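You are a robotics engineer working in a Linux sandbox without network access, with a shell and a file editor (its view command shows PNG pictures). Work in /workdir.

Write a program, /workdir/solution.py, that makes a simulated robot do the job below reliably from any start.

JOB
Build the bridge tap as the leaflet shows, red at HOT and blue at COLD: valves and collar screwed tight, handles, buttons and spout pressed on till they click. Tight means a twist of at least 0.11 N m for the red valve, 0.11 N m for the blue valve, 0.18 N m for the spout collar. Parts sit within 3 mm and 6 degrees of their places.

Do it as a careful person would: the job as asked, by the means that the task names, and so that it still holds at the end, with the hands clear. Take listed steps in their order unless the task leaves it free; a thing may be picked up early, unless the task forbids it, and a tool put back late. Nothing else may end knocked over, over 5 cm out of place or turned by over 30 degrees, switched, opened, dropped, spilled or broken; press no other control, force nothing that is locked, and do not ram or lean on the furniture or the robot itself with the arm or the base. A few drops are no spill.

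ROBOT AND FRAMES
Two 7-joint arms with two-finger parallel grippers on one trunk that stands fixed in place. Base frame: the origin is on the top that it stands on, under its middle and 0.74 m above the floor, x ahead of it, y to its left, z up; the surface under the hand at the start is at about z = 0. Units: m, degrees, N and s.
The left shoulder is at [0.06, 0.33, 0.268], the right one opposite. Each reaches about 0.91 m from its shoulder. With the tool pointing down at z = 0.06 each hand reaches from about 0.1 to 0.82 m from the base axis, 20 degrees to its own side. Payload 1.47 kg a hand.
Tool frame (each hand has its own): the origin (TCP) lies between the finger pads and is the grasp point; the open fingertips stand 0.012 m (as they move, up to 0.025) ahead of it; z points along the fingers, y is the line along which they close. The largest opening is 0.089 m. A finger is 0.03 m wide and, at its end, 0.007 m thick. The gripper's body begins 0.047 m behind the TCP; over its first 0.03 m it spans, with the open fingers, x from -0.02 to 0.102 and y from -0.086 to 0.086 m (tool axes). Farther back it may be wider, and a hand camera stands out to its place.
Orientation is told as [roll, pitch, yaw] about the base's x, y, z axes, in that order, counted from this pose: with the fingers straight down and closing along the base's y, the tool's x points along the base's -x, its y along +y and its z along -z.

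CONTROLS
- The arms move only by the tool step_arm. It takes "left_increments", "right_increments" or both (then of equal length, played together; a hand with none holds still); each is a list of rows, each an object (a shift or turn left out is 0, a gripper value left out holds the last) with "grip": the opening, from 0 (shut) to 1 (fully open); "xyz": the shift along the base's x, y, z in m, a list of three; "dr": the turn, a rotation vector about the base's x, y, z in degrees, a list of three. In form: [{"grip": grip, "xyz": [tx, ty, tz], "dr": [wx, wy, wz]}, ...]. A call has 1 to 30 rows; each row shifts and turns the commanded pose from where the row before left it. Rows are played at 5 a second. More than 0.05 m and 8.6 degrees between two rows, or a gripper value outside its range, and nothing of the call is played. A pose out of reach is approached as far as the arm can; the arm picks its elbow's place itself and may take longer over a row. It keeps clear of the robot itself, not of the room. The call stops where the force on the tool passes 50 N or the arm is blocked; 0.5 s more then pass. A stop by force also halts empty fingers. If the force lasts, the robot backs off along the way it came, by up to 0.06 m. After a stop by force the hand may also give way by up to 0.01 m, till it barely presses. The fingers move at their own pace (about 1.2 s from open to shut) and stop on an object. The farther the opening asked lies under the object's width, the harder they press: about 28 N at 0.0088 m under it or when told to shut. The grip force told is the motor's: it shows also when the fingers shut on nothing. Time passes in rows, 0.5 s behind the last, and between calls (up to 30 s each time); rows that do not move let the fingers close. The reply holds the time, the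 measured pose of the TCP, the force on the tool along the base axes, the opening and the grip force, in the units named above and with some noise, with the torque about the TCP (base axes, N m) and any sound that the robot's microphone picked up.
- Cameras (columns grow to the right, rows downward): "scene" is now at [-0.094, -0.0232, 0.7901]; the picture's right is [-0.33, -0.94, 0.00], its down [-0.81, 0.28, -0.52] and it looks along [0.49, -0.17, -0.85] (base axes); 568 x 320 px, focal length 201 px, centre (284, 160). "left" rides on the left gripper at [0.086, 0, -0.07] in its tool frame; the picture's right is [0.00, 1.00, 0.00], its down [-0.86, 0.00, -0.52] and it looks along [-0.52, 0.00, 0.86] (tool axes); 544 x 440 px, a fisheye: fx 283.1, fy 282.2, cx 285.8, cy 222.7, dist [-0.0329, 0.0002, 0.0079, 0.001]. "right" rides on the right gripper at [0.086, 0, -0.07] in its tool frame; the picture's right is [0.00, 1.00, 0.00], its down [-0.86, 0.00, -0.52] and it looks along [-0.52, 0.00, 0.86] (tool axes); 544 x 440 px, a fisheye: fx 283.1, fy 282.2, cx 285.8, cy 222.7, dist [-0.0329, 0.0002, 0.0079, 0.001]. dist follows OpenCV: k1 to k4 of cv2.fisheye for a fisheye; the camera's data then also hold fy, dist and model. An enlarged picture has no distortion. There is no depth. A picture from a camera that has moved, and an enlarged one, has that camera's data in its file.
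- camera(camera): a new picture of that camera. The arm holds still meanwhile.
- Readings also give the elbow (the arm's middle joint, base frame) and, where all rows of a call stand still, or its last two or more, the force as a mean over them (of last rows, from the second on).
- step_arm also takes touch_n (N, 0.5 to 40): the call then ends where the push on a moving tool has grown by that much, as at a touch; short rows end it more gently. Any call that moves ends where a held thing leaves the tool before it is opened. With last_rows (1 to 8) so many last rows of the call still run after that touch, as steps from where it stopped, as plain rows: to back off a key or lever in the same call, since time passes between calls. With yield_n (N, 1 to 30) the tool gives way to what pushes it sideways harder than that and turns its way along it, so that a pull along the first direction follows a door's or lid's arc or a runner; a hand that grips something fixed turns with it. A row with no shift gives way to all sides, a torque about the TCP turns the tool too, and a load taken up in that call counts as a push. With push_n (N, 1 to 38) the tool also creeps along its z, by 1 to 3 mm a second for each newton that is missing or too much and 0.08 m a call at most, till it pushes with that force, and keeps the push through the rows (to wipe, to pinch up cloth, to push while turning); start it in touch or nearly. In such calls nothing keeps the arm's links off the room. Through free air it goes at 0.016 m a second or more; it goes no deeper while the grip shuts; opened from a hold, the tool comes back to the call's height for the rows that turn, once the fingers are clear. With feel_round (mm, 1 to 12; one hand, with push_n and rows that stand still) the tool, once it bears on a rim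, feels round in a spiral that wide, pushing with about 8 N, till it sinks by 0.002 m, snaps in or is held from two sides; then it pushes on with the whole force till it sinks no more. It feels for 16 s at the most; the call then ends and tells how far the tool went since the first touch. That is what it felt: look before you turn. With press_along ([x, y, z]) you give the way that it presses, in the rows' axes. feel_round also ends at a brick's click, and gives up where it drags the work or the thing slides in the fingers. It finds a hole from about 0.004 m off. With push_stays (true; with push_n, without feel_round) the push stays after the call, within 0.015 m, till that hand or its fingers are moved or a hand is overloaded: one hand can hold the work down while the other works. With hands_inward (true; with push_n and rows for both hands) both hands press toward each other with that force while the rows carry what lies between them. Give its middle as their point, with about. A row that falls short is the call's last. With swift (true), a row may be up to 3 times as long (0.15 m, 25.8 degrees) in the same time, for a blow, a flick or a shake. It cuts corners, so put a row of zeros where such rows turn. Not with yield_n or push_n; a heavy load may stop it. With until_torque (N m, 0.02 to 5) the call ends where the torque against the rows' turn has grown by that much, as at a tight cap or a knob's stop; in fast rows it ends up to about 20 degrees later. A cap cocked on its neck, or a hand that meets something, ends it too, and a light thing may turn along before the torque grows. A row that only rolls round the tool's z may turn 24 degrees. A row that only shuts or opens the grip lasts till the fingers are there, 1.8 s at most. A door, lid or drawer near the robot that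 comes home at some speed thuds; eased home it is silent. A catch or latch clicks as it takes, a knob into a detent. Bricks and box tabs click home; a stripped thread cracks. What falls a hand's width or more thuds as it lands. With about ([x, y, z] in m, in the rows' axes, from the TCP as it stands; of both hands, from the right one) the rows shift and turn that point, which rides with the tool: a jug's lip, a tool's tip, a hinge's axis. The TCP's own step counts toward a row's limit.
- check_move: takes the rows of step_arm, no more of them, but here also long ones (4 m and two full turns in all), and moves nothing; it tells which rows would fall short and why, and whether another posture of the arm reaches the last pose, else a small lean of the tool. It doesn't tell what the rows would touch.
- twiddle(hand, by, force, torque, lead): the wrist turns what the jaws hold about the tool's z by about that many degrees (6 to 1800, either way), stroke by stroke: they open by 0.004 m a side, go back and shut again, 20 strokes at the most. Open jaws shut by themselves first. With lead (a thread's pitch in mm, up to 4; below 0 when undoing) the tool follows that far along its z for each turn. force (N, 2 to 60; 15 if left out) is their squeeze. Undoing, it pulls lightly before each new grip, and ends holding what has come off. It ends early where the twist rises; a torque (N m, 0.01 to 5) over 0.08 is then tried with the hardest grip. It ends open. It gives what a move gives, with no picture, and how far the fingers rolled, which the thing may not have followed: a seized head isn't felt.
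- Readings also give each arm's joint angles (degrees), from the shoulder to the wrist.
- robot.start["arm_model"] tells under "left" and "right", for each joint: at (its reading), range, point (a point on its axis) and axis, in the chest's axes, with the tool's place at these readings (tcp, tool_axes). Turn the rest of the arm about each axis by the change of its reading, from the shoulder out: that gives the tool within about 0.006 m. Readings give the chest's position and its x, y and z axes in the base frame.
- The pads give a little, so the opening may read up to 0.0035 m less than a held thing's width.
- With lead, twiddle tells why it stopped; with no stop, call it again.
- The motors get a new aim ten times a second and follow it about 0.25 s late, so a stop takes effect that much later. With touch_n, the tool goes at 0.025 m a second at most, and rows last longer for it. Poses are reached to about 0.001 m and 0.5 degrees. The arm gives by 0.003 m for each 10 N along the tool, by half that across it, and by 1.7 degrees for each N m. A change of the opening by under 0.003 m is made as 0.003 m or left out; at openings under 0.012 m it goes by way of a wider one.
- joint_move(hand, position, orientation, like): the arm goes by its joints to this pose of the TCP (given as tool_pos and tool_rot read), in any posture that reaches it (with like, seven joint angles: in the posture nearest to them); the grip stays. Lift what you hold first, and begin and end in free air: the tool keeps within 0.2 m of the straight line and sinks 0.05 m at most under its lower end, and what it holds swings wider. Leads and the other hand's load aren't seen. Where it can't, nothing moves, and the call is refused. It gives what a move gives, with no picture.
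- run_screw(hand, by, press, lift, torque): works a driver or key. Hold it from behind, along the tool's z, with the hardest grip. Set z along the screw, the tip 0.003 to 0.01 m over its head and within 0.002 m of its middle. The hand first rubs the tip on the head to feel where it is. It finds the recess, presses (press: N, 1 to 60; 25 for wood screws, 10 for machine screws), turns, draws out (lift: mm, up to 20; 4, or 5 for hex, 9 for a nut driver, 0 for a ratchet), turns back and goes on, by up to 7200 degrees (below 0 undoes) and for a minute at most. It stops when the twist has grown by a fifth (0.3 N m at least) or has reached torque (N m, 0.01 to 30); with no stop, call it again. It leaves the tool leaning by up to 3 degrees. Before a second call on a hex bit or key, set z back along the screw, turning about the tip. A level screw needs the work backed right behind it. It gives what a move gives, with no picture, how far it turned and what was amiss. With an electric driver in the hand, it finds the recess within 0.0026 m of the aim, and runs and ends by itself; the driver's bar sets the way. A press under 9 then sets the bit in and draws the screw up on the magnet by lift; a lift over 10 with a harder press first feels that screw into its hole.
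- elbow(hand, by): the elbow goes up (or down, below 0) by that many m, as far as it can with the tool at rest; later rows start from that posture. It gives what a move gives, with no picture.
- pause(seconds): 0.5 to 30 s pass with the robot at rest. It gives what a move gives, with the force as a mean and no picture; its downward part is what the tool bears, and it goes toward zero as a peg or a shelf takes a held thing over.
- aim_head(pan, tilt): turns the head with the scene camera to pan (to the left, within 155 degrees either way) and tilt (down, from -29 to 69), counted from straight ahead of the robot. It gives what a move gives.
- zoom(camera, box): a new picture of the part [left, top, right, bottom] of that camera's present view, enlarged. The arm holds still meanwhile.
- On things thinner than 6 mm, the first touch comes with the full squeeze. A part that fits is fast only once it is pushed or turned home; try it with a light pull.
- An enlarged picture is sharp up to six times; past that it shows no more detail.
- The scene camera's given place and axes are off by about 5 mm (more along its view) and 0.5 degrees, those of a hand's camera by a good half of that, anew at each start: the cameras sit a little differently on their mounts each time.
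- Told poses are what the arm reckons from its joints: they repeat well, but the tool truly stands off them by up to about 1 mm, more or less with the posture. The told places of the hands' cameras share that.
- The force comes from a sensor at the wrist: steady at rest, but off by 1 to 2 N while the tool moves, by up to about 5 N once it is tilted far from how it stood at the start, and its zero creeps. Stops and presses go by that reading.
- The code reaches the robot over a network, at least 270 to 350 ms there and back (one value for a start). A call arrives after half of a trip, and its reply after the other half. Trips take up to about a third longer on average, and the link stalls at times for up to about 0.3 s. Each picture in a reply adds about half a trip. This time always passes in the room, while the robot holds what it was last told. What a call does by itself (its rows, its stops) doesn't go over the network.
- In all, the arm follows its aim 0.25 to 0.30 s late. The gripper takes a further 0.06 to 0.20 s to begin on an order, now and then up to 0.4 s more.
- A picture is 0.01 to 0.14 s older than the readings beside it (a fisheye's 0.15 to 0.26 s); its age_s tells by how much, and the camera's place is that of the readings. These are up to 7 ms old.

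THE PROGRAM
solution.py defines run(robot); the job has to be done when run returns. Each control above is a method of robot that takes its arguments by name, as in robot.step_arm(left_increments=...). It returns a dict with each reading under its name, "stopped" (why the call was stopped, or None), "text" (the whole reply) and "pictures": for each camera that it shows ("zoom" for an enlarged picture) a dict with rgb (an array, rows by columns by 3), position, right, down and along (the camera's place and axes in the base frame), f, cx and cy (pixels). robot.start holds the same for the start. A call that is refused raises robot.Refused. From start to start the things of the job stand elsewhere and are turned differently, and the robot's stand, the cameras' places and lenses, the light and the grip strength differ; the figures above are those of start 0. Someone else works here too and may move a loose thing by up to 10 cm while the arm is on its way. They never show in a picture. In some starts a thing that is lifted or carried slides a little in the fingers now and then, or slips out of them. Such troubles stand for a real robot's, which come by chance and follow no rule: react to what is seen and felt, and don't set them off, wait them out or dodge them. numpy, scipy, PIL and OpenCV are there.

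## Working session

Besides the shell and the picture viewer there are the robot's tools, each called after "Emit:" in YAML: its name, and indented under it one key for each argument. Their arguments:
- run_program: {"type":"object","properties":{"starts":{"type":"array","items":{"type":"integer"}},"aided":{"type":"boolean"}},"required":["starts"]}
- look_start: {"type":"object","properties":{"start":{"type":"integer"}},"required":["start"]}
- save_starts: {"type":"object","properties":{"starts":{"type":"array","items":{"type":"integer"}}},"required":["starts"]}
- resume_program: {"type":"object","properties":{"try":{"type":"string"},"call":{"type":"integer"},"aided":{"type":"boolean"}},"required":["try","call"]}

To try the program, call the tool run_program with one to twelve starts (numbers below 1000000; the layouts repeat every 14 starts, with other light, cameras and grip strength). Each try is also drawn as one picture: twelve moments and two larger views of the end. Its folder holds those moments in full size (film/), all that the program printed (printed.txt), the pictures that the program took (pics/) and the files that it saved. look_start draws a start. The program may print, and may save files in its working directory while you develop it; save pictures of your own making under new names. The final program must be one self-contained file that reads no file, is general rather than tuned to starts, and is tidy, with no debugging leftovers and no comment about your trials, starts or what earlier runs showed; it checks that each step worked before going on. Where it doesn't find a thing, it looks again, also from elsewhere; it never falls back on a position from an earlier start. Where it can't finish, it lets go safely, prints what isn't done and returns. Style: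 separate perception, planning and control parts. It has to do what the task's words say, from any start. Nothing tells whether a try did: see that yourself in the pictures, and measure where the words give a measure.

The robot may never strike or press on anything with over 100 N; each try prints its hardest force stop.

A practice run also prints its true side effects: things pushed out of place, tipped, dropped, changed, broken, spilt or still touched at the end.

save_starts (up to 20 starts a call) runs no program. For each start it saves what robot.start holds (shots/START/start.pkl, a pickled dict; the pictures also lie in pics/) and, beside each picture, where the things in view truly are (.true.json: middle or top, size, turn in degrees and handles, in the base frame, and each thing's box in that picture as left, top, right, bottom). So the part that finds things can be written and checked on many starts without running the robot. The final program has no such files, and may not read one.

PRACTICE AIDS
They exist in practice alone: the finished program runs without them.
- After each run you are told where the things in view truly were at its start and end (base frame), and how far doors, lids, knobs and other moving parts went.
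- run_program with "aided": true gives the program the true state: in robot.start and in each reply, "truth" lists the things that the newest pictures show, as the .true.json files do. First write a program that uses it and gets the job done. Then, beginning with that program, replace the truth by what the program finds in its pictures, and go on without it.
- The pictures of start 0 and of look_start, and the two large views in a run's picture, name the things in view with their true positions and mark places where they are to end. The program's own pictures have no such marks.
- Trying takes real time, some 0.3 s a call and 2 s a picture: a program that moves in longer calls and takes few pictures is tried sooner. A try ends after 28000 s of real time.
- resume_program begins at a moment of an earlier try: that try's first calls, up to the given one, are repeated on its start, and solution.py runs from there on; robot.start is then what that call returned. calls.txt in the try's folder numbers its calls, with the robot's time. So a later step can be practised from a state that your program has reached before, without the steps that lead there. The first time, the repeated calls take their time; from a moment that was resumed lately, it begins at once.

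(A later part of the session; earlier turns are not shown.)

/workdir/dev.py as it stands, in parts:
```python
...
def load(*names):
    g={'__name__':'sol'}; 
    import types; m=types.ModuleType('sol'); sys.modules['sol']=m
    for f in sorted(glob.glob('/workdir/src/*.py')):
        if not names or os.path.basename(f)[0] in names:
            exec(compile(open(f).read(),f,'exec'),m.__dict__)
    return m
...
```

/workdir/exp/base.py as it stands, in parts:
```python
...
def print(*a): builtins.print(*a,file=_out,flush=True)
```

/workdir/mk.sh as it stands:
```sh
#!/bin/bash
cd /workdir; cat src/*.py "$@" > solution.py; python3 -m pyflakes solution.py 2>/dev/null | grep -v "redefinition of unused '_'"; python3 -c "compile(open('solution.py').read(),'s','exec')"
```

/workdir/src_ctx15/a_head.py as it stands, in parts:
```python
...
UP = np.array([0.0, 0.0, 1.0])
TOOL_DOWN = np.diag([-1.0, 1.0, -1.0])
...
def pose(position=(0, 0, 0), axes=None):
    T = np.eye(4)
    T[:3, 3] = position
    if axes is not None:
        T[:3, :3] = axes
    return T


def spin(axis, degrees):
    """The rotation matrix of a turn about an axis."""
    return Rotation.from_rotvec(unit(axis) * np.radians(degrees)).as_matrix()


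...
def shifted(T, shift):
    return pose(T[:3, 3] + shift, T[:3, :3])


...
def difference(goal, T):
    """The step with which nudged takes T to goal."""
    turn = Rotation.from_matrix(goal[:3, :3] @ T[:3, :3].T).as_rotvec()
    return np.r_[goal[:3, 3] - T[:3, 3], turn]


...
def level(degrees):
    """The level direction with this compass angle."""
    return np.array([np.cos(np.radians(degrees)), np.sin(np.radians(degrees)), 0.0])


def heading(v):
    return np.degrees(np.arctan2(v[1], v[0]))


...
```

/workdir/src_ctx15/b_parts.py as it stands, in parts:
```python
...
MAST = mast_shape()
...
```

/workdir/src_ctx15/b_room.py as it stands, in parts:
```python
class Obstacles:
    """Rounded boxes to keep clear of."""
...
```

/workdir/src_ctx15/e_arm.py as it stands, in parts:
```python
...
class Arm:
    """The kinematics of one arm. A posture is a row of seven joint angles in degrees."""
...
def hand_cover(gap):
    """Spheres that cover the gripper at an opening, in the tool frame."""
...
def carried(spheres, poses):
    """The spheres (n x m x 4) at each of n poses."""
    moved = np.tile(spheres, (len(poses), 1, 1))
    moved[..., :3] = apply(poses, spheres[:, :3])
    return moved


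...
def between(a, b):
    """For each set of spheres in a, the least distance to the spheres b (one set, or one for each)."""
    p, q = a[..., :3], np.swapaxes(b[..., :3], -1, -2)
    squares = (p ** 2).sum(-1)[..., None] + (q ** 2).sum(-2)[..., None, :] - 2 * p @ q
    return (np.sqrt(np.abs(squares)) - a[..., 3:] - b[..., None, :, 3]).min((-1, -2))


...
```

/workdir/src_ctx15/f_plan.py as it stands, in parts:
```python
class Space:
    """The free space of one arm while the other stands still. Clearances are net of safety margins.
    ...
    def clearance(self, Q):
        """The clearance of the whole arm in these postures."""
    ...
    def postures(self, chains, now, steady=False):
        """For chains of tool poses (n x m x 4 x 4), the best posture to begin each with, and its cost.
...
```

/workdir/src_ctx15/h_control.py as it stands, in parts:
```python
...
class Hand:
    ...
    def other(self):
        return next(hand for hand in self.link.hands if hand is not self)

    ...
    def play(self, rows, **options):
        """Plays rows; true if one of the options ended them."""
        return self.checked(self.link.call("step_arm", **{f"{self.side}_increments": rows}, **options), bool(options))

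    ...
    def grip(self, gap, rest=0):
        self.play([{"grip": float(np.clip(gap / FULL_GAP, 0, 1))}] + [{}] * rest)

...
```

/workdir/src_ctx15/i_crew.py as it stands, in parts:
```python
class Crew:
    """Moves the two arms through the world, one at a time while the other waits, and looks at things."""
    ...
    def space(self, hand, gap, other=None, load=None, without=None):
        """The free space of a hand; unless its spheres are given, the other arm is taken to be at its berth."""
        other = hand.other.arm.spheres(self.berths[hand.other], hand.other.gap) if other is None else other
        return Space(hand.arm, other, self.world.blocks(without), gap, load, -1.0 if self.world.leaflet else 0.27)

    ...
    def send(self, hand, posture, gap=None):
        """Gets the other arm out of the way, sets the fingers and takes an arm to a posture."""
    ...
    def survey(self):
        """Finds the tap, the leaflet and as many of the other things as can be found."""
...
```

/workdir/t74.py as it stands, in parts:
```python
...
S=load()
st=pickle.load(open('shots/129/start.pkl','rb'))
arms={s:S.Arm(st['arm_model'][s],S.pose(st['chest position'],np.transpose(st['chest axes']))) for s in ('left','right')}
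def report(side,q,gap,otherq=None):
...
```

Emit:
run_program:
  starts: [3]
  aided: true

```text
start 3: the program ran to its end; ended at 105 s after 63 calls; force stops 0; side effects: none; picture: runs/057_start3/film.png
truly, at the start (base frame, m): valve shroud middle [0.39, -0.142, 0.016], turned -138.0 degrees; valve shroud middle [0.599, -0.341, 0.016], turned 57.0 degrees; nylon bush middle [0.421, -0.445, 0.013], turned -55.0 degrees; red valve middle [0.223, -0.179, 0.012], turned 111.0 degrees; cross handle middle [0.028, -0.208, 0.011], turned 84.0 degrees; red index button middle [0.314, -0.072, 0.008], turned -61.0 degrees; blue valve middle [0.141, -0.056, 0.012], turned 37.0 degrees; cross handle middle [0.171, 0.032, 0.011], turned 55.0 degrees; blue index button middle [0.213, -0.066, 0.008], turned 149.0 degrees; spout collar middle [0.52, -0.412, 0.013], turned -120.0 degrees; swan neck spout middle [0.618, -0.562, 0.092], turned 23.0 degrees; leaflet middle [0.575, -0.031, 0.133], turned -28.0 degrees; valve block middle [0.133, -0.108, 0.01], turned -32.0 degrees
truly, at the end (base frame, m): valve shroud middle [0.39, -0.142, 0.016], turned -138.0 degrees; valve shroud middle [0.599, -0.341, 0.016], turned 57.0 degrees; nylon bush middle [0.421, -0.445, 0.013], turned -55.0 degrees; red valve middle [0.223, -0.179, 0.012], turned 111.0 degrees; cross handle middle [0.028, -0.208, 0.011], turned 84.0 degrees; red index button middle [0.314, -0.072, 0.008], turned -61.0 degrees; blue valve middle [0.141, -0.056, 0.012], turned 37.0 degrees; cross handle middle [0.171, 0.032, 0.011], turned 55.0 degrees; blue index button middle [0.213, -0.066, 0.008], turned 149.0 degrees; spout collar middle [0.52, -0.412, 0.013], turned -120.0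 degrees; swan neck spout middle [0.618, -0.562, 0.092], turned 23.0 degrees; valve block middle [0.133, -0.108, 0.01], turned -32.0 degrees
yaw': -55.0, 'tilt': 0, 'foot_top_z': [0.0, 0.025]}, {'name': 'red valve', 'centre': [0.223, -0.179, 0.012], 'size': [0.028, 0.024, 0.066], 'yaw': 111.0, 'tilt': 90, 'foot_top_z': [0.0, 0.024]}, {'name': 'cross handle', 'centre': [0.028, -0.208, 0.011], 'size': [0.059, 0.059, 0.022], 'yaw': 84.0, 'tilt': 0, 'foot_top_z': [0.0, 0.022]}, {'name': 'red index button', 'centre': [0.314, -0.072, 0.008], 'size': [0.019, 0.019, 0.016], 'yaw': -61.0, 'tilt': 0, 'foot_top_z': [0.0, 0.016]}, {'name': 'blue valve', 'centre': [0.141, -0.056, 0.012], 'size': [0.028, 0.024, 0.066], 'yaw': 37.0, 'tilt': 90, 'foot_top_z': [0.0, 0.024]}, {'name': 'cross handle', 'centre': [0.171, 0.032, 0.011], 'size': [0.059, 0.059, 0.022], 'yaw': 55.0, 'tilt': 0, 'foot_top_z': [0.0, 0.022]}, {'name': 'blue index button', 'centre': [0.213, -0.066, 0.008], 'size': [0.019, 0.019, 0.016], 'yaw': 149.0, 'tilt': 0, 'foot_top_z': [0.0, 0.016]}, {'name': 'spout collar', 'centre': [0.52, -0.412, 0.013], 'size': [0.042, 0.042, 0.025], 'yaw': -120.0, 'tilt': 0, 'foot_top_z': [0.0, 0.025]}, {'name': 'swan neck spout', 'centre': [0.618, -0.562, 0.092], 'size': [0.027, 0.126, 0.168], 'yaw': 23.0, 'tilt': 2, 'foot_top_z': [0.006, 0.179]}, {'name': 'valve block', 'centre': [0.133, -0.108, 0.01], 'size': [0.11, 0.05, 0.02], 'yaw': -32.0, 'tilt': 0, 'foot_top_z': [0.0, 0.02]}]}
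t: 102.8
left_tool_pos: [0.3337, 0.2816, 0.3997]
left_tool_rot: [-0.1, 2.2, 169.9]
left_contact_force: [0.1, 0.2, 0.1]
left_moment: [-0.03, 0.01, 0.01]
left_finger_gap: 0.0165
left_grasp_force: 0.1
left_joint angles: [9.5, -38.2, 0.3, 122.3, 0.1, 93.8, -0.3]
left_elbow: [-0.0779, 0.3531, 0.531]
right_tool_pos: [0.1938, -0.2984, 0.0424]
right_tool_rot: [0.1, 29.9, -59.1]
right_contact_force: [0.1, -0.2, -0.5]
right_moment: [0.07, 0.04, 0.0]
right_finger_gap: 0.04
right_grasp_force: 0.0
right_joint angles: [-1.7, 15.8, -27.6, 154.8, -147.8, -43.1, -0.8]
right_elbow: [0.184, -0.3582, 0.537]
right hand out of reach, approached as far as the arm can: row 13 (row 13: the arm would meet the robot's body; short by 0.005 m and 0.0 degrees)
right joints allow a turn about the tool's z of: [0.0, -20.0]
chest position: [-0.0001, 0.0001, 0.2681]
chest axes: [[1.0, 0.0, 0.0], [0.0, 1.0, 0.0], [0.0, 0.
right hand would fall short: row 1, 2, 3 (row 1: the arm would meet the robot's body; short by 0.005 m and 0.0 degrees; no clear posture reaches the last pose from here; it does with the tool turned by [-7.0, 11.0, 7.0] degrees about the base axes)
```

```bash
cd /workdir && grep -o "^0\.[0-9]* {.\{0,700\}" runs/057_start3/printed.txt | cut -c1-600; grep -o "'text': \"[^\"]*\"" runs/057_start3/printed.txt | cut -c1-400; cat src/g_grasp.py
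```

```text
0.04 {'stopped': None, 'text': "right hand would fall short: row 13, 14, 15, 16 (row 13: the arm would meet the robot's body; short by 0.005 m and 0.0 degrees; no clear posture reaches the last pose from here; it does with the tool turned by [-7.0, 11.0, 7.0] degrees about the base axes)", 'right hand would fall short': "row 13, 14, 15, 16 (row 13: the arm would meet the robot's body; short by 0.005 m and 0.0 degrees; no clear posture reaches the last pose from here; it does with the tool turned by [-7.0, 11.0, 7.0] degrees about the base axes)", 'truth': [{'name': 'valve shroud', 'centre': [0
0.0 {'stopped': None, 'text': 'every row is in reach', 'every row is in reach': '', 'truth': [{'name': 'valve shroud', 'centre': [0.39, -0.142, 0.016], 'size': [0.037, 0.037, 0.031], 'yaw': -138.0, 'tilt': 0, 'foot_top_z': [0.0, 0.031]}, {'name': 'valve shroud', 'centre': [0.599, -0.341, 0.016], 'size': [0.037, 0.037, 0.031], 'yaw': 57.0, 'tilt': 0, 'foot_top_z': [0.0, 0.031]}, {'name': 'nylon bush', 'centre': [0.421, -0.445, 0.013], 'size': [0.03, 0.03, 0.025], 'yaw': -55.0, 'tilt': 0, 'foot_top_z': [0.0, 0.025]}, {'name': 'red valve', 'centre': [0.223, -0.179, 0.012], 'size': [0.028, 0.024, 
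0.07 {'stopped': None, 'text': "right hand would fall short: row 11, 12, 13, 14, 15, 16 (row 11: the arm would meet the robot's body; short by 0.005 m and 0.0 degrees; no clear posture reaches the last pose from here; it does with the tool turned by [-7.0, 11.0, 7.0] degrees about the base axes)", 'right hand would fall short': "row 11, 12, 13, 14, 15, 16 (row 11: the arm would meet the robot's body; short by 0.005 m and 0.0 degrees; no clear posture reaches the last pose from here; it does with the tool turned by [-7.0, 11.0, 7.0] degrees about the base axes)", 'truth': [{'name': 'valve shrou
'text': "right hand would fall short: row 13, 14, 15, 16 (row 13: the arm would meet the robot's body; short by 0.005 m and 0.0 degrees; no clear posture reaches the last pose from here; it does with the tool turned by [-7.0, 11.0, 7.0] degrees about the base axes)"
'text': "right hand would fall short: row 11, 12, 13, 14, 15, 16 (row 11: the arm would meet the robot's body; short by 0.005 m and 0.0 degrees; no clear posture reaches the last pose from here; it does with the tool turned by [-7.0, 11.0, 7.0] degrees about the base axes)"
HOVER = 0.05
OVERSHOOT = 0.0015


def shows_spigot(grasps):
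    """At which grasps of the spout the hand's camera sees the spigot."""
    spigot = UP * 0.012
    local = np.einsum("ni,nij->nj", spigot - grasps[:, :3, 3], grasps[:, :3, :3])
    ahead = unit(local - MOUNT[:3, 3]) @ MOUNT[:3, 2] > np.cos(np.radians(38))
    return (ahead & ~blocked(MOUNT[:3, 3], local, hand_cover(BY_PIPE.width))
            & ~blocked(spigot, apply(grasps, MOUNT[None, :3, 3])[:, 0], cover_of(SPOUT.shape, np.eye(4))))


def off_bulges(hold, grasps):
    """At which grasps the pads keep off whatever stands out beyond their opening."""
    x, y, z = np.moveaxis((hold.shape.skin[0] - grasps[:, None, :3, 3]) @ grasps[:, :3, :3], 2, 0)
    beyond, behind = np.abs(y) - hold.width / 2, fingertip(hold.width) - z
    return ~((np.abs(x) < 0.016) & (beyond > 0.0004) & (beyond < 0.012) & (behind > -0.0005) & (behind < 0.04)).any(1)


@functools.lru_cache(maxsize=None)
def grasps_of(hold, fine):
    """Tool poses in a part's frame, their costs, and for each the number of its direction."""
    tip, line, found = fingertip(hold.width), hold.line, []
    anchors = line[12::12] if hold is BY_PIPE else line.mean(0, keepdims=True)
    depths = (2.5, 4, 6, 8.5, 12, 16) if fine else (4, 6, 8.5, 12, 16, 22)
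    across, tilts = range(-15, 16, 3) if fine else (0, -6, 6, -11, 11), range(-165, 181, 15)
    if hold is BY_BALLS:
        depths, across, tilts = (6.5, 8.5), (0,), (0, -10, 10, 170, 180, 190)
    offsets = np.array([(x * MM, 0, depth * MM - tip) for depth in depths for x in across])
    frames = hold.frames or about_axis(*range(0, 360, 6 if fine else 20))
    for way, (frame, tilt) in enumerate(itertools.product(frames, tilts)):
        axes = frame @ TOOL_DOWN @ spin((0, 1, 0), tilt)
        places = (anchors[:, None] + offsets @ axes.T).reshape(-1, 3)
        x, y, z = np.moveaxis((line - places[:, None]) @ axes, 2, 0)
        on = (np.abs(x) < 0.0135) & (np.abs(y) < hold.width / 2 + 0.001) & (z < tip - 0.002) & (z > tip - 0.036)
        count = np.maximum(on.sum(1), 1)
        edge = np.maximum((z * on).sum(1) / count - tip + 0.008, 0) + 0.3 * np.abs((x * on).sum(1)) / count
        depth = np.tile(offsets[:, 2] + tip, len(anchors))
        costs = 1 - np.minimum(count, 24) / min(len(line), 24) + 60 * edge + 2 * depth
        poses = np.tile(pose(axes=axes), (len(places), 1, 1))
        poses[:, :3, 3] = places
        if hold is BY_PIPE:
            costs += 6 * ~shows_spigot(poses)
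        good = on.sum(1) >= hold.cover
        if hold.shape:
            good[good] = off_bulges(hold, poses[good])
        found.append((poses[good], costs[good], np.full(good.sum(), way)))
    return [np.concatenate(column) for column in zip(*found)]


def pinch_on(thing):
    """A hold for a thing that lies where none of its own can be used: the pads close on it from any side."""
    spread = apply(thing.place, thing.kind.shape.cloud) - thing.middle
    girth = 2 * np.linalg.norm(spread[:, :2], axis=1).max()
    line = apply(inverse(thing.place), thing.middle + np.outer((0, 0.3, 0.6), UP) * spread[:, 2].max())
    frames = tuple(thing.place[:3, :3].T @ axes @ spin((0, 1, 0), lean)
                   for axes in about_axis(*range(0, 360, 10)) for lean in (0, 7.5))
    return Hold(0.013, girth, line, 1, frames)


def backed(tool, distance):
    """A pose on the way by which the open hand comes to a grasp and withdraws from it."""
    return shifted(tool, distance * unit(UP - tool[:3, 2]))


def pickable(thing, hold, fine):
    """The grasps of a thing that come from above, with their costs and directions."""
    grasps, costs, ways = grasps_of(hold, fine)
    tools = thing.place @ grasps
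    slopes = np.abs(tools[:, 2, :3])
    lowest = tools[:, 2, 3] - slopes @ (0.012, hold.width / 2 + 0.008, fingertip(hold.width))
    steepest = 0.75 if fine and thing.place[2, 2] < 0.7 else 0.3
    good = (tools[:, 2, 2] < -0.45) & (slopes[:, 1] < steepest) & (lowest > 0)
    return grasps[good], (costs + 2.5 * (1 + tools[:, 2, 2]) + 4 * slopes[:, 1])[good], ways[good]


def tightness(space, tools, standoff):
    """The cost of how near the gripper comes to things at these grasps and on its way to them and away."""
    costs, ways = np.zeros(len(tools)), unit(UP - tools[:, :3, 2])
    for shifts in [ways * distance for distance in np.linspace(0, standoff, round(standoff / 0.02) + 1)] + [UP * 0.025]:
        free, moved = np.isfinite(costs), tools.copy()
        moved[:, :3, 3] += shifts
        if free.any():
            room = space.hand_clearance(moved[free])
            costs[free] = np.maximum(costs[free], np.where(room > 0, 300 * np.maximum(0.004 - room, 0), np.inf))
    return costs


def pick_chain(tool, kind):
    return [backed(tool, kind.standoff), tool, raised(tool, HOVER)]


def place_chain(tool, kind, rise):
    return [raised(tool, rise), raised(tool, rise / 2), tool, backed(tool, kind.standoff)]


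@dataclass
class Transfer:
    """A way to take a thing and put it elsewhere: the grasp, the posture to begin from, the opening and the goals."""
    cost: float = np.inf
    hold: Hold = None
    grasp: np.ndarray = None
    posture: np.ndarray = None
    gap: float = 0.0
    goals: np.ndarray = None


def lean_costs(goals, grasps):
    """For each goal and grasp, the cost of holding the tool other than pointing down; it may not point up."""
    slope = goals[:, 2, :3] @ grasps[:, :3, 2].T
    return np.where(slope < 0.1, 1 + slope, np.inf)


def plan_placing(space, now, kind, grasp, goals, rise):
    """Of the goals for a held part, the best one, the posture above it and the cost."""
    leans = lean_costs(goals, grasp[None])[:, 0]
    goals = goals[leans < leans.min() + 0.02]
    goals = goals[space.hand_clearance(goals @ grasp) > 0] if len(goals) else goals
    for batch in (goals[k::1 + len(goals) // 10] for k in range(min(len(goals), 1 + len(goals) // 10))):
        postures, costs = space.postures([place_chain(T @ grasp, kind, rise) for T in batch], now)
        if np.isfinite(costs).any():
            return batch[costs.argmin()], postures[costs.argmin()], costs.min()
    return None, None, np.inf


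def has_room(space, goals, grasp):
    """Whether the hand with this grasp is free at one of the goals that suit the grasp best."""
    best = lean_costs(goals, grasp[None])[:, 0].argsort()[:24]
    return space.hand_clearance(goals[best] @ grasp).max() > 0


def plan_transfer(space, laden, now, thing, hold, goals, rise, fine):
    """A good way for an arm to take a thing to one of some poses; laden is its free space once it has the thing."""
    best, tried = Transfer(), 0
    grasps, costs, ways = pickable(thing, hold, fine)
    if len(grasps) == 0 or len(goals) == 0:
        return best
    costs = costs + lean_costs(goals, grasps).min(0)
    costs[~space.within_reach(thing.place @ grasps)] = np.inf
    lowest = {way: costs[ways == way].min() for way in np.unique(ways[np.isfinite(costs)])}
    queue = sorted(lowest, key=lowest.get)
    for batch in (queue[k:k + 18] for k in range(0, len(queue), 18)):
        if lowest[batch[0]] + 1 > best.cost or tried >= 12:
            break
        index = np.flatnonzero(np.isin(ways, batch))
        costs[index] += tightness(space, thing.place @ grasps[index], thing.kind.standoff)
        index = index[np.argsort(costs[index])][:np.isfinite(costs[index]).sum()]
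        leaders = index[np.unique(ways[index], return_index=True)[1]]
        postures, efforts = space.postures([pick_chain(thing.place @ grasps[i], thing.kind) for i in leaders], now)
        for k in np.argsort(costs[leaders] + efforts)[:np.isfinite(efforts).sum()]:
            if costs[leaders[k]] + efforts[k] + 0.6 > best.cost or tried >= (3 if best.hold else 12):
                break
            i = next((i for i in index[ways[index] == ways[leaders[k]]] if has_room(laden, goals, grasps[i])), None)
            if i is not None:
                tried += 1
                total = costs[i] + efforts[k] + plan_placing(laden, postures[k], thing.kind, grasps[i], goals, rise)[2]
                if total < best.cost:
                    best = Transfer(total, hold, grasps[i], postures[k], space.gap, goals)
    return best


def alike(kind, T):
    """The poses in which a part does as well as in this one."""
    return np.array([T @ turned(UP, turn) for turn in range(0, 360, kind.period if kind.period > 60 else 20)])


def free_spots(table, obstacles, near, feet, avoid, count=5):
    """Places on the table with room around them: close to a point, far from the robot's feet, not at one to avoid."""
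    cells = table.cells(0.02)
    cells = cells[(table.inside(cells) > 0.1) & (np.linalg.norm((cells - avoid)[:, :2], axis=1) > 0.03)]
    room = obstacles.clearance(np.c_[cells + UP * 0.02, np.zeros(len(cells))], 0.09)
    cramped = np.maximum(0.28 - cdist(cells[:, :2], feet[:, :2]), 0).sum(1)
    costs, spots = np.linalg.norm(cells - near, axis=1) + 4 * (0.09 - room) + 2 * cramped, []
    costs[room < 0.045] = np.inf
    while len(spots) < count and np.isfinite(costs).any():
        spots.append(cells[costs.argmin()])
        costs[np.linalg.norm(cells - spots[-1], axis=1) < 0.1] = np.inf
    return spots


def poses_at(shape, spots, turns, height=0.0005):
    """Poses in which a shape is just over the table at these spots, turned in these ways and about the vertical."""
    axes = [spin(UP, yaw) @ R for R in turns for yaw in range(0, 360, 45)]
    return np.array([settled(shape, pose(spot - R @ shape.middle, R), height) for spot in spots for R in axes])


def put_downs(kind, spots, height=0.0005):
    """Sets of poses in which a part may be let go on the table at these spots, the most useful first.

    A part that is let go on an edge tips over from there, onto its foot or its side.
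    """
    def tilted(tilt):
        return [(tilt, roll) for roll in range(30 * (kind.period == 60), 360 if tilt % 180 else 1, kind.period or 20)]

    tilts = (0, 30, 60, 75, 180) if kind is HANDLE else (0, 30, 90, 105, 180) if kind.falls else (90,)
    for option in [kind.falls] if kind is SPOUT else map(tilted, tilts):
        yield poses_at(kind.shape, spots, [spin((0, 1, 0), tilt) @ spin(UP, roll) for tilt, roll in option], height)


def plan_drag(thing, obstacles, table):
    """For a thing that cannot be gripped where it is: its top, and the shifts that draw it clear, the best first."""
    points = apply(thing.place, thing.kind.shape.skin[0])
    upper = points[points[:, 2] > points[:, 2].max() - 0.001]
    top = np.r_[np.median(upper[:, :2], axis=0), upper[:, 2].max()]
    shifts = np.array([0.035 * level(way) for way in range(0, 360, 15)])
    spheres = np.pad(points[::3] + np.linspace(0, shifts, 8)[:, :, None], ((0, 0), (0, 0), (0, 0), (0, 1)))
    room = obstacles.clearance(spheres, 0.3).min(2)
    gains = room.mean(0) + 0.3 * np.minimum(table.inside(top + shifts), 0.15)
    return top, shifts[np.argsort(-gains)[:6]]


def from_above(T, height, gap):
    """The tool pointing down the axis of a thing at T, with its fingertips at a height above the foot."""
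    return T @ pose(UP * (height + fingertip(gap)), TOOL_DOWN)


def leant(place, leans, turns):
    """Axes of a tool over a thing at a pose: turned about its own z, and leant about the thing's y."""
    return [place[:3, :3] @ spin((0, 1, 0), lean) @ spin(UP, turn) @ TOOL_DOWN for lean in leans for turn in turns]


def touching(point, axes):
    """The pose of a tool with these axes whose shut fingertips touch a point from above."""
    tips = fingers_shape(0.0).cloud @ axes.T
    return pose(point - tips[tips[:, 2] < tips[:, 2].min() + 0.0002].mean(0), axes)


def plan_strokes(space, now, grips, standoff):
    """For turning a part by the last joint from one of these grips: the cost, the first posture and the stroke."""
    postures, costs = space.postures([[raised(T, standoff), T] for T in grips], now, steady=True)
    for stroke in (240, 120, 60):
        for i in np.argsort(costs)[:np.isfinite(costs).sum()]:
            low = space.arm.solve(grips[i], postures[[i]])[0][0]
            sweep = np.outer(np.linspace(-stroke / 2, stroke / 2, stroke // 10 + 1), np.eye(7)[6]) * space.arm.roll
            passed = np.vstack([low + sweep, postures[[i]] + sweep[0]])
            if abs(low[6]) + stroke / 2 < 152 and space.clearance(passed).min() > 0:
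                return costs[i] + 240 / stroke, postures[i] + sweep[0], stroke
    return np.inf, None, 0
```

```bash
cd /workdir && cat > exp/probe2.py <<'E'


def run(robot):
    import pickle, re
    crew = Crew(robot); crew.survey(); rng = np.random.default_rng(1); data = []
    L, Rr = crew.hands if crew.hands[0].side == 'left' else crew.hands[::-1]
    for h, foot, mid in ((L, np.array([0.06, -0.33, 0]), 35), (Rr, np.array([0.06, -0.33, 0]), 0), (Rr, np.array([0.06, 0.33, 0]), -35), (L, np.zeros(3), 10)):
        for gap in (0.04, 0.0, 0.078):
            for yaw0 in (0, 90, 180):
                base = foot + 0.26 * level(mid) + UP * 0.26
                chains = [[pose(base + d, spin(UP, mid + yaw0) @ TOOL_DOWN)] for d in (0 * UP, 0.05 * UP, 0.05 * level(mid))]
                post, costs = crew.space(h, gap).postures(chains, h.joints)
                if not np.isfinite(costs).any(): continue
                try: crew.send(h, post[costs.argmin()], gap)
                except Trouble: continue
                h.grip(gap); h.play([{}] * 3)
                for _ in range(22):
                    bearing = mid + rng.uniform(-35, 35); z = rng.choice([0.015, 0.03, 0.05, 0.08, 0.13])
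                    R = spin(np.cross(UP, level(bearing + rng.uniform(-90, 90))), rng.uniform(-5, 45)) @ spin(UP, mid + yaw0 + rng.uniform(-45, 45)) @ TOOL_DOWN
                    T = pose(foot + 0.3 * level(bearing) + UP * z, R)
                    sp = Space(h.arm, np.zeros((1, 4)) + 9, [], h.gap)
                    post_s = np.c_[foot + np.outer(np.linspace(0, 0.25, 26), UP), np.full(26, 0.052)]
                    while between(carried(sp.hand, T[None]), post_s)[0] > 0.062: T = shifted(T, -0.002 * level(bearing))
                    first = difference(T, h.tool); step = -0.0025 * level(bearing)
                    rows = [{'xyz': (first[:3] * (0, 0, 0)).tolist(), 'dr': np.degrees(first[3:]).tolist()}, {'xyz': first[:3].tolist()}] + [{'xyz': step.tolist()}] * 28
                    try: text = robot.check_move(**{h.side + '_increments': rows})['text']
                    except robot.Refused as e: text = 'refused ' + str(e)
                    data.append(dict(side=h.side, foot=foot, gap=h.gap, T=T, step=step, text=text, q=h.joints, other=h.other.joints))
                pickle.dump(data, open('probe.pkl', 'wb'))
    print(len(data))
E
./mk.sh exp/probe2.py
```

```text
(no output)
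```

Emit:
run_program:
  starts: [3]
  aided: true

```text
start 3: the program ran to its end; ended at 563 s after 773 calls; force stops 0; side effects: none; picture: runs/058_start3/film.png
truly, at the start (base frame, m): valve shroud middle [0.39, -0.142, 0.016], turned -138.0 degrees; valve shroud middle [0.599, -0.341, 0.016], turned 57.0 degrees; nylon bush middle [0.421, -0.445, 0.013], turned -55.0 degrees; red valve middle [0.223, -0.179, 0.012], turned 111.0 degrees; cross handle middle [0.028, -0.208, 0.011], turned 84.0 degrees; red index button middle [0.314, -0.072, 0.008], turned -61.0 degrees; blue valve middle [0.141, -0.056, 0.012], turned 37.0 degrees; cross handle middle [0.171, 0.032, 0.011], turned 55.0 degrees; blue index button middle [0.213, -0.066, 0.008], turned 149.0 degrees; spout collar middle [0.52, -0.412, 0.013], turned -120.0 degrees; swan neck spout middle [0.618, -0.562, 0.092], turned 23.0 degrees; leaflet middle [0.575, -0.031, 0.133], turned -28.0 degrees; valve block middle [0.133, -0.108, 0.01], turned -32.0 degrees
truly, at the end (base frame, m): valve shroud middle [0.39, -0.142, 0.016], turned -138.0 degrees; valve shroud middle [0.599, -0.341, 0.016], turned 57.0 degrees; nylon bush middle [0.421, -0.445, 0.013], turned -55.0 degrees; red valve middle [0.223, -0.179, 0.012], turned 111.0 degrees; cross handle middle [0.028, -0.208, 0.011], turned 84.0 degrees; red index button middle [0.314, -0.072, 0.008], turned -61.0 degrees; blue valve middle [0.141, -0.056, 0.012], turned 37.0 degrees; cross handle middle [0.171, 0.032, 0.011], turned 55.0 degrees; blue index button middle [0.213, -0.066, 0.008], turned 149.0 degrees; spout collar middle [0.52, -0.412, 0.013], turned -120.0 degrees; swan neck spout middle [0.618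, -0.562, 0.092], turned 23.0 degrees; valve block middle [0.133, -0.108, 0.01], turned -32.0 degrees; leaflet middle [0.575, -0.031, 0.133], turned -28.0 degrees
594
```

```bash
cd /workdir && export OMP_NUM_THREADS=1 OPENBLAS_NUM_THREADS=1 && cat > t75.py <<'E'
from dev import *
import pickle,re,collections
S=load()
D=pickle.load(open('runs/058_start3/probe.pkl','rb'))
print(collections.Counter((d['side'],round(d['foot'][1],2),re.sub(r'[\d.]+','',re.search(r'row \d+: ([^;]*)',d['text']).group(1)) if 'row ' in d['text'] and ':' in d['text'] and re.search(r'row \d+: ([^;]*)',d['text']) else d['text'][:40]) for d in D))
st=pickle.load(open('shots/129/start.pkl','rb'))
arms={s:S.Arm(st['arm_model'][s],S.pose(st['chest position'],np.transpose(st['chest axes']))) for s in ('left','right')}
out=[]
for d in D:
    m=re.search(r'\(row (\d+): ([^;]*);',d['text'])
    if not m or int(m.group(1))<=3: continue
    row=int(m.group(1)); T=S.shifted(d['T'],d['step']*(row-2-1.5)); why=m.group(2)
    sph=S.carried(S.hand_cover(d['gap']),T[None])[0]; loc=S.hand_cover(d['gap'])
    if d['foot'][0]>0.01:
        a=arms['right' if d['foot'][1]<0 else 'left']; B=a.cover[a.link==0]
        dist=np.linalg.norm(sph[:,None,:3]-B[None,:,:3],axis=2)-sph[:,None,3]-B[None,:,3]; i,j=np.unravel_index(dist.argmin(),dist.shape); c=dist.min()
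    else:
        cl=S.Obstacles(S.MAST.blocks).clearance(sph[None],0.1)[0]; i=cl.argmin(); c=cl.min()
    out.append((d['side'],round(d['foot'][1],2),why,round(d['gap']*1000),c*1000,sph[i,2]*1000,loc[i]*1000,T,d))
pickle.dump(out,open('probe_out.pkl','wb'))
g=collections.defaultdict(list)
for o in out:
    l=o[6]; part='cam' if l[0]>60 else 'plug' if l[0]<-40 else 'tip' if l[3]<5 else 'finger' if l[3]<10 else 'knee' if l[3]<14.5 and l[2]>-100 else 'body'
    g[('mast' if o[1]==0 else 'foot',o[2][14:],part)].append(o)
for k in sorted(g):
    v=np.array([(o[4],o[5]) for o in g[k]]); print(k,len(v),'clear min/med/max',np.round(np.percentile(v[:,0],[0,25,50,75,100])),'z',np.round(np.percentile(v[:,1],[0,50,100])))
E
python3 t75.py
```

```text
Counter({('left', np.float64(0.0), 'every row is in reach'): 168, ('right', np.float64(-0.33), "the arm would meet the robot's body"): 165, ('left', np.float64(-0.33), 'the arm would meet the other arm'): 91, ('left', np.float64(-0.33), "the arm would meet the robot's body"): 91, ('right', np.float64(-0.33), 'joint ,  at its end ( is at the shoulder)'): 28, ('left', np.float64(0.0), "the arm would meet the robot's body"): 24, ('left', np.float64(-0.33), 'the arm is stretched'): 16, ('left', np.float64(0.0), 'joint  at its end ( is at the shoulder)'): 6, ('right', np.float64(-0.33), 'joint  at its end ( is at the shoulder)'): 5})
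('foot', ' end (1 is at the shoulder)', 'plug') 2 clear min/med/max [30. 30. 31. 31. 32.] z [115. 117. 119.]
('foot', ' end (1 is at the shoulder)', 'tip') 1 clear min/med/max [32. 32. 32. 32. 32.] z [25. 25. 25.]
('foot', 'its end (1 is at the shoulder)', 'cam') 9 clear min/med/max [14. 17. 31. 36. 48.] z [120. 162. 190.]
('foot', 'its end (1 is at the shoulder)', 'knee') 7 clear min/med/max [17. 27. 34. 48. 53.] z [103. 126. 132.]
('foot', 'its end (1 is at the shoulder)', 'plug') 11 clear min/med/max [17. 29. 37. 48. 52.] z [130. 162. 164.]
('foot', 'meet the other arm', 'cam') 18 clear min/med/max [ 7. 17. 33. 40. 63.] z [108. 162. 233.]
('foot', 'meet the other arm', 'knee') 25 clear min/med/max [16. 29. 39. 52. 61.] z [ 76. 130. 196.]
('foot', 'meet the other arm', 'plug') 16 clear min/med/max [ 4. 24. 38. 43. 56.] z [ 94. 134. 209.]
('foot', 'meet the other arm', 'tip') 8 clear min/med/max [17. 24. 28. 37. 62.] z [ -2.  72. 132.]
('foot', "meet the robot's body", 'cam') 64 clear min/med/max [ 3. 12. 16. 23. 60.] z [ 78. 127. 241.]
('foot', "meet the robot's body", 'finger') 1 clear min/med/max [14. 14. 14. 14. 14.] z [4. 4. 4.]
('foot', "meet the robot's body", 'knee') 55 clear min/med/max [ 7. 17. 21. 27. 58.] z [ 41. 133. 197.]
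('foot', "meet the robot's body", 'plug') 33 clear min/med/max [ 3. 10. 18. 29. 58.] z [ 91. 121. 218.]
('foot', "meet the robot's body", 'tip') 75 clear min/med/max [-4. 13. 22. 29. 52.] z [ -2.  32. 144.]
('mast', "meet the robot's body", 'body') 2 clear min/med/max [-12. -10.  -8.  -6.  -4.] z [106. 112. 117.]
('mast', "meet the robot's body", 'knee') 13 clear min/med/max [-17. -12. -10.  -5.   2.] z [ 82.  94. 116.]
('mast', "meet the robot's body", 'plug') 3 clear min/med/max [-18. -16. -14. -11.  -7.] z [118. 120. 123.]
('mast', "meet the robot's body", 'tip') 5 clear min/med/max [-3. -3.  1.  1.  2.] z [23. 28. 44.]
```

```bash
cd /workdir && export OMP_NUM_THREADS=1 OPENBLAS_NUM_THREADS=1 && cat > t76.py <<'E'
from dev import *
import pickle,re,collections
S=load()
out=pickle.load(open('probe_out.pkl','rb'))
im=np.full((700,1300,3),255,np.uint8)
cols=dict(cam=(255,0,0),plug=(200,0,200),tip=(0,0,255),finger=(0,128,255),knee=(0,160,0),body=(0,0,0))
rows=[]
for o in out:
    if o[1]==0 or 'body' not in o[2]: continue
    d=o[8]; T=o[7]; loc=S.hand_cover(d['gap']); sph=S.carried(loc,T[None])[0]
    rel=sph[:,:3]-d['foot']; r=np.hypot(rel[:,0],rel[:,1])-sph[:,3]; r[rel[:,2]>0.2]=9
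    i=r.argmin(); l=loc[i]*1000
    if r[i]>1: continue
    part='cam' if l[0]>60 else 'plug' if l[0]<-40 else 'tip' if l[3]<5 else 'finger' if l[3]<10 else 'knee' if l[3]<14.5 and l[2]>-100 else 'body'
    short=float(re.search(r'short by ([\d.]+) m',d['text']).group(1))
    rows.append((d['side'],part,o[3],r[i]*1000,rel[i,2]*1000,S.heading(rel[i]),short*1000))
    cv2.circle(im,(int(r[i]*5000),int(690-rel[i,2]*3000)),4,cols[part],-1 if d['side']=='right' else 1)
    cv2.circle(im,(int(700+r[i]*np.cos(np.radians(S.heading(rel[i])))*4000),int(450-r[i]*np.sin(np.radians(S.heading(rel[i])))*4000)),4,cols[part],-1 if d['side']=='right' else 1)
for x in range(0,130,10): cv2.line(im,(x*5,0),(x*5,700),(220,220,220)); cv2.putText(im,str(x),(x*5,12),0,0.4,(0,0,0))
for z in range(0,230,20): cv2.putText(im,str(z),(0,690-z*3),0,0.4,(0,0,0))
for r in (52,70,90): cv2.circle(im,(700,450),r*4,(200,200,200))
cv2.imwrite('m.png',im)
print(collections.Counter(round(r[6]) for r in rows))
E
python3 t76.py
```

```text
Counter({5: 106, 4: 87, 3: 35})
```

View /workdir/m.png

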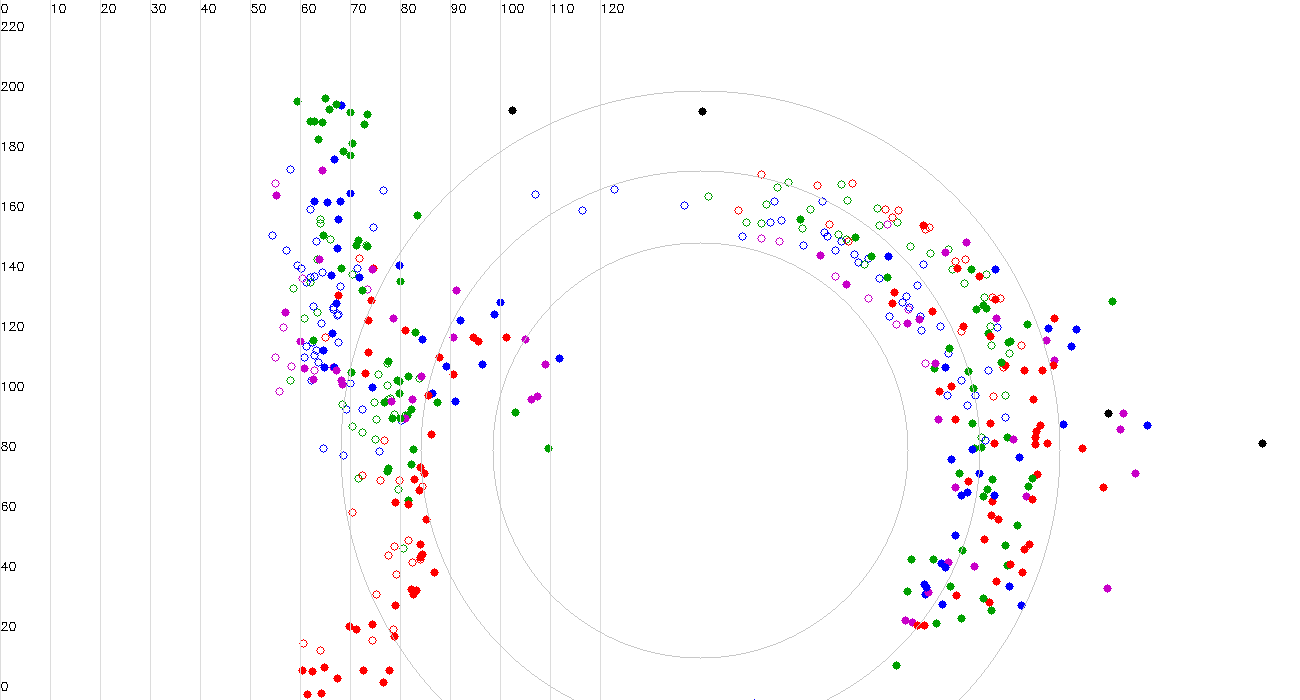

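```bash
cd /workdir && grep -c "fell short" runs/*/printed.txt | grep -v ":0"; ls runs | wc -l; grep -n "OWN_MARGIN\|link == 0\|within_reach\|creep(" src/*.py; sed -n 135,242p src/h_control.py; cat src/g_look.py
```

```text
runs/036_start62/printed.txt:1
runs/037_start62/printed.txt:1
runs/038_start77/printed.txt:1
runs/040_start76/printed.txt:2
runs/043_start90/printed.txt:1
runs/044_start104/printed.txt:1
runs/045_start118/printed.txt:2
runs/054_start129/printed.txt:9
runs/054_start132/printed.txt:2
runs/056_start129/printed.txt:10
197
src/e_arm.py:200:OWN_MARGIN = 0.018
src/f_plan.py:18:        fixed, rooms = np.vstack([self.other, self.arm.cover[self.arm.link == 0]]), []
src/f_plan.py:22:                                    between(spheres[:, self.bulky[len(self.arm.link):]], fixed) - OWN_MARGIN))
src/f_plan.py:25:    def within_reach(self, tools):
src/f_plan.py:35:        least = np.minimum(least, between(spheres[:, moving & self.bulky], self.other) - OWN_MARGIN)
src/f_plan.py:39:            least = np.minimum(least, between(a, b) - (OWN_MARGIN if outer >= 6 else 0.005))
src/f_plan.py:113:        live = np.flatnonzero(self.within_reach(chains).all(1)) if len(chains) else []
src/g_grasp.py:140:    costs[~space.within_reach(thing.place @ grasps)] = np.inf
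src/g_look.py:23:    free = (space.hand_clearance(tools) > 0.01) & space.within_reach(tools)
src/h_control.py:113:    def creep(self, goal, leeway=0.0):
src/h_control.py:152:        self.creep(backed(self.target, 0.025))
src/j_job.py:69:        hand.creep(tool, 0.003)
src/j_job.py:314:        hand.creep(raised(hand.target, -0.012))
src/j_job.py:439:        hand.creep(grip)
            if touched or np.linalg.norm(force) > 2:
                self.shift(force * SIDEWAYS_GIVE - UP * np.clip((8 - force[2]) * 0.0004, -0.001, 0.0022))
                touched = False
            else:
                touched = self.glide(raised(self.target, floor - OVERSHOOT - self.target[2, 3]), 0.003, touch_n=3)
            heights.append(self.tool[2, 3])
        return self.tool[2, 3] < floor + slack

    def grip(self, gap, rest=0):
        self.play([{"grip": float(np.clip(gap / FULL_GAP, 0, 1))}] + [{}] * rest)

    def let_go(self, gap):
        """Eases the grip, so that the load settles, then opens and withdraws; gives the thing as it was let go."""
        self.relieve()
        thing, self.load = self.held, None
        for opening in (self.gap, self.gap + 0.003, gap):
            self.grip(opening, rest=1)
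        self.creep(backed(self.target, 0.025))
        self.glide(backed(self.target, thing.kind.standoff - 0.025))
        return thing

    def swing(self, posture):
        """Goes by the joints to a posture; false if the arm took quite another one."""
        goal = self.arm.tool([posture])[0]
        with warnings.catch_warnings():
            warnings.simplefilter("ignore")
            turn = Rotation.from_matrix(goal[:3, :3] @ TOOL_DOWN).as_euler("xyz", degrees=True)
        reply = self.link.call("joint_move", hand=self.side, position=goal[:3, 3].tolist(),
                               orientation=turn.tolist(), like=[float(q) for q in posture])
        self.target = goal
        self.checked(reply)
        return np.linalg.norm(self.spheres - self.arm.spheres(posture, self.gap), axis=1).max() < 0.07

    def follow(self, route, hop):
        """Follows a route in hops so short that the joints go straight; false if the arm strayed from it."""
        postures = [posture for a, b in zip(route, route[1:])
                    for posture in np.linspace(a, b, 2 + int(np.abs(b - a) @ JOINT_SWEEP / hop))[1:]]
        followed = all(self.swing(posture) for posture in postures)
        self.play([{}])
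        return followed

    def press(self, zero):
        """Presses down harder and harder till something clicks or gives way; true if it met anything."""
        clicks, start, hardest = self.link.clicks, self.tool[:3, 3], 0.0
        for _ in range(22):
            force, went = self.force - zero, self.tool[:3, 3] - start
            hardest, drift = max(hardest, force[2]), went * (1, 1, 0)
            gave_way = went[2] < -0.007 or np.linalg.norm(drift) > 0.005
            if self.link.clicks > clicks or np.linalg.norm(force) > 44 or gave_way:
                break
            self.shift(0.7 * force * SIDEWAYS_GIVE - 0.5 * drift - UP * (0.003 if force[2] < 10 else 0.0015))
        self.relieve()
        return self.link.clicks > clicks or hardest > 8

    def turn(self, degrees, pitch, pace, **options):
        """Turns the tool clockwise about the vertical, following a thread; gives how far it went."""
        count, before = int(np.ceil(abs(degrees) / pace)), heading(self.tool[:3, 0])
        step = np.array([0, 0, -pitch * degrees / 360, 0, 0, -np.radians(degrees)])
        self.move(step, count, 2 * (count == 1), **options)
        return degrees / 2 + wrap(before - heading(self.tool[:3, 0]) - degrees / 2)

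    def pixel_of(self, point):
        """Where a point is in the fisheye picture."""
        x, y, z = apply(inverse(self.tool @ self.mount), point)
        off = np.arctan2(np.hypot(x, y), z)
        bent = off * (1 + sum(k * off ** (2 * n + 2) for n, k in enumerate(self.lens["dist"])))
        return np.array([self.lens["cx"], self.lens["cy"]]) + self.lens["f"] * bent * unit([x, y])

    def picture(self, centre, half):
        """An enlarged picture of a square of the fisheye picture."""
        centre = np.clip(centre, half, np.array(self.lens["rgb"].shape[1::-1]) - half)
        box = [int(v) for v in np.r_[centre - half, centre + half]]
        return self.link.call("zoom", camera=self.side, box=box)["pictures"]["zoom"]

    def zoom(self, centre, half):
        picture = self.picture(centre, half)
        tool, own = camera_pose(picture) @ inverse(self.told_mount), self.spheres
        own = own[np.linalg.norm(own[:, :3] - apply(tool, (0, 0, 0.01)), axis=1) > 0.04 + 0.3 * self.gap]
        return View(picture, tool @ self.mount, np.vstack([own, self.other.spheres]),
                    [(fingers_shape(self.gap), tool)])

    def framing(self, point, radius):
        """The middle and half size of the square that shows what is within a radius of a point."""
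        distance = np.linalg.norm(point - (self.tool @ self.mount)[:3, 3])
        return self.pixel_of(point), np.clip(self.lens["f"] * np.arctan(radius / distance), 40, 170)

    def look(self, point, radius):
        return self.zoom(*self.framing(point, radius))

    def look_about(self):
        """A view of most of what the camera can see."""
        centre, half = np.array([self.lens["cx"], self.lens["cy"]]), 0.35 * self.lens["f"]
        return stitched([self.zoom(centre + 0.97 * half * np.array(corner), half)
                         for corner in itertools.product((-1, 1), (-1, 1))])

    def calibrate(self):
        """Finds where the camera truly sits, from the look of the fingers; true if they were made out."""
        shots = []
        for gap in (FULL_GAP, 0.04, 0.016):
            self.grip(gap)
            self.play([{}])
            shots.append((self.picture(*self.framing(apply(self.tool, (0, 0, 0.005)), 0.03 + gap / 2)), self.gap))
        mount, share = true_mount(self.told_mount, shots)
        if share > 0.7:
            self.mount = mount
        return share > 0.7


LOOKING_GAP = 0.016
MOUNT = pose((0.086, 0, -0.07), axes_from((-0.5172, 0, 0.8559), (0, 1, 0)))


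def in_sight(camera, spheres, obstacles, cells):
    """Which points just above the table a hand's camera would see from a pose."""
    eye, local = camera[:3, 3], apply(inverse(camera), cells)
    seen = (np.abs(local[:, :2]).max(1) < 0.85 * local[:, 2]) & ~blocked(eye, cells, spheres + (0, 0, 0, 0.008))
    share = np.array([0.02, 0.04, 0.06, 0.08, 0.1, 0.15, 0.21])[:, None, None] / eye[2]
    along = np.pad(cells[seen] * (1 - share) + eye * share, ((0, 0), (0, 0), (0, 1)), constant_values=0.006)
    seen[seen] = (obstacles.clearance(along, 0.001) > 0).all(0)
    return seen


def best_lookout(space, now, screens, eyes, cells, interest):
    """The posture with the camera at one of the eyes that shows most of interest: gain, posture and cells seen."""
    best = (0.0, None, None)
    eyes = eyes[np.linalg.norm(eyes - space.arm.shoulder, axis=1) < 0.75]
    if len(eyes) == 0:
        return best
    cameras = np.array([pose(eye, axes_from(-UP, level(turn))) for eye in eyes for turn in range(0, 360, 45)])
    tools = cameras @ inverse(MOUNT)
    free = (space.hand_clearance(tools) > 0.01) & space.within_reach(tools)
    cameras, tools = cameras[free], tools[free]
    grippers = carried(space.hand[space.bulky[len(space.arm.link):]], tools)
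    gains = np.array([interest @ in_sight(camera, np.vstack([gripper, space.other]), screens, cells)
                      for camera, gripper in zip(cameras, grippers)])
    for batch in np.array_split(np.argsort(-gains), 1 + len(gains) // 24):
        if len(batch) == 0 or gains[batch[0]] * 0.85 <= best[0]:
            break
        for camera, posture, cost in zip(cameras[batch], *space.postures(tools[batch, None], now)):
            if np.isfinite(cost):
                seen = in_sight(camera, np.vstack([space.arm.spheres(posture, space.gap), space.other]), screens, cells)
                best = max(best, (interest @ seen / (1 + 0.1 * cost), posture, seen), key=lambda found: found[0])
    return best


def handiness(table, cells):
    """How likely things are to be set out at these points: most so between the robot and the table's middle."""
    return np.exp(-(np.linalg.norm(cells - table.place[:3, 3] / 2, axis=1) / 0.7) ** 2)


def plan_berth(space, now, table):
    """A posture in which an arm waits, as little as can be in the way of work on the table."""
    cells = table.cells(0.035)
    weights = handiness(table, cells) ** 4
    postures = space.arm.poised(np.arange(-165, 170, 5))[:2].reshape(-1, 7)
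    turns = np.linspace(space.arm.poised([space.arm.bearing(now)])[0], postures * np.eye(7)[0] + POISED[0], 12)
    room = np.minimum(space.clearance(turns.reshape(-1, 7)).reshape(12, -1).min(0), space.clearance(postures) - 0.015)
    spheres = place_cover(space.arm.frames(postures), space.arm.cover, space.arm.link)[:, space.arm.link >= 3]
    nearness = [np.exp(-cdist(cells[:, :2], arm[:, :2]).min(1) / 0.12) @ weights / weights.sum() for arm in spheres]
    outside = np.maximum(-0.15 - table.inside(space.arm.tool(postures)[:, :3, 3]), 0)
    return postures[(nearness + 0.2 * outside + 0.0002 * np.abs(postures[:, 0]) + (room < 0.005)).argmin()]
```

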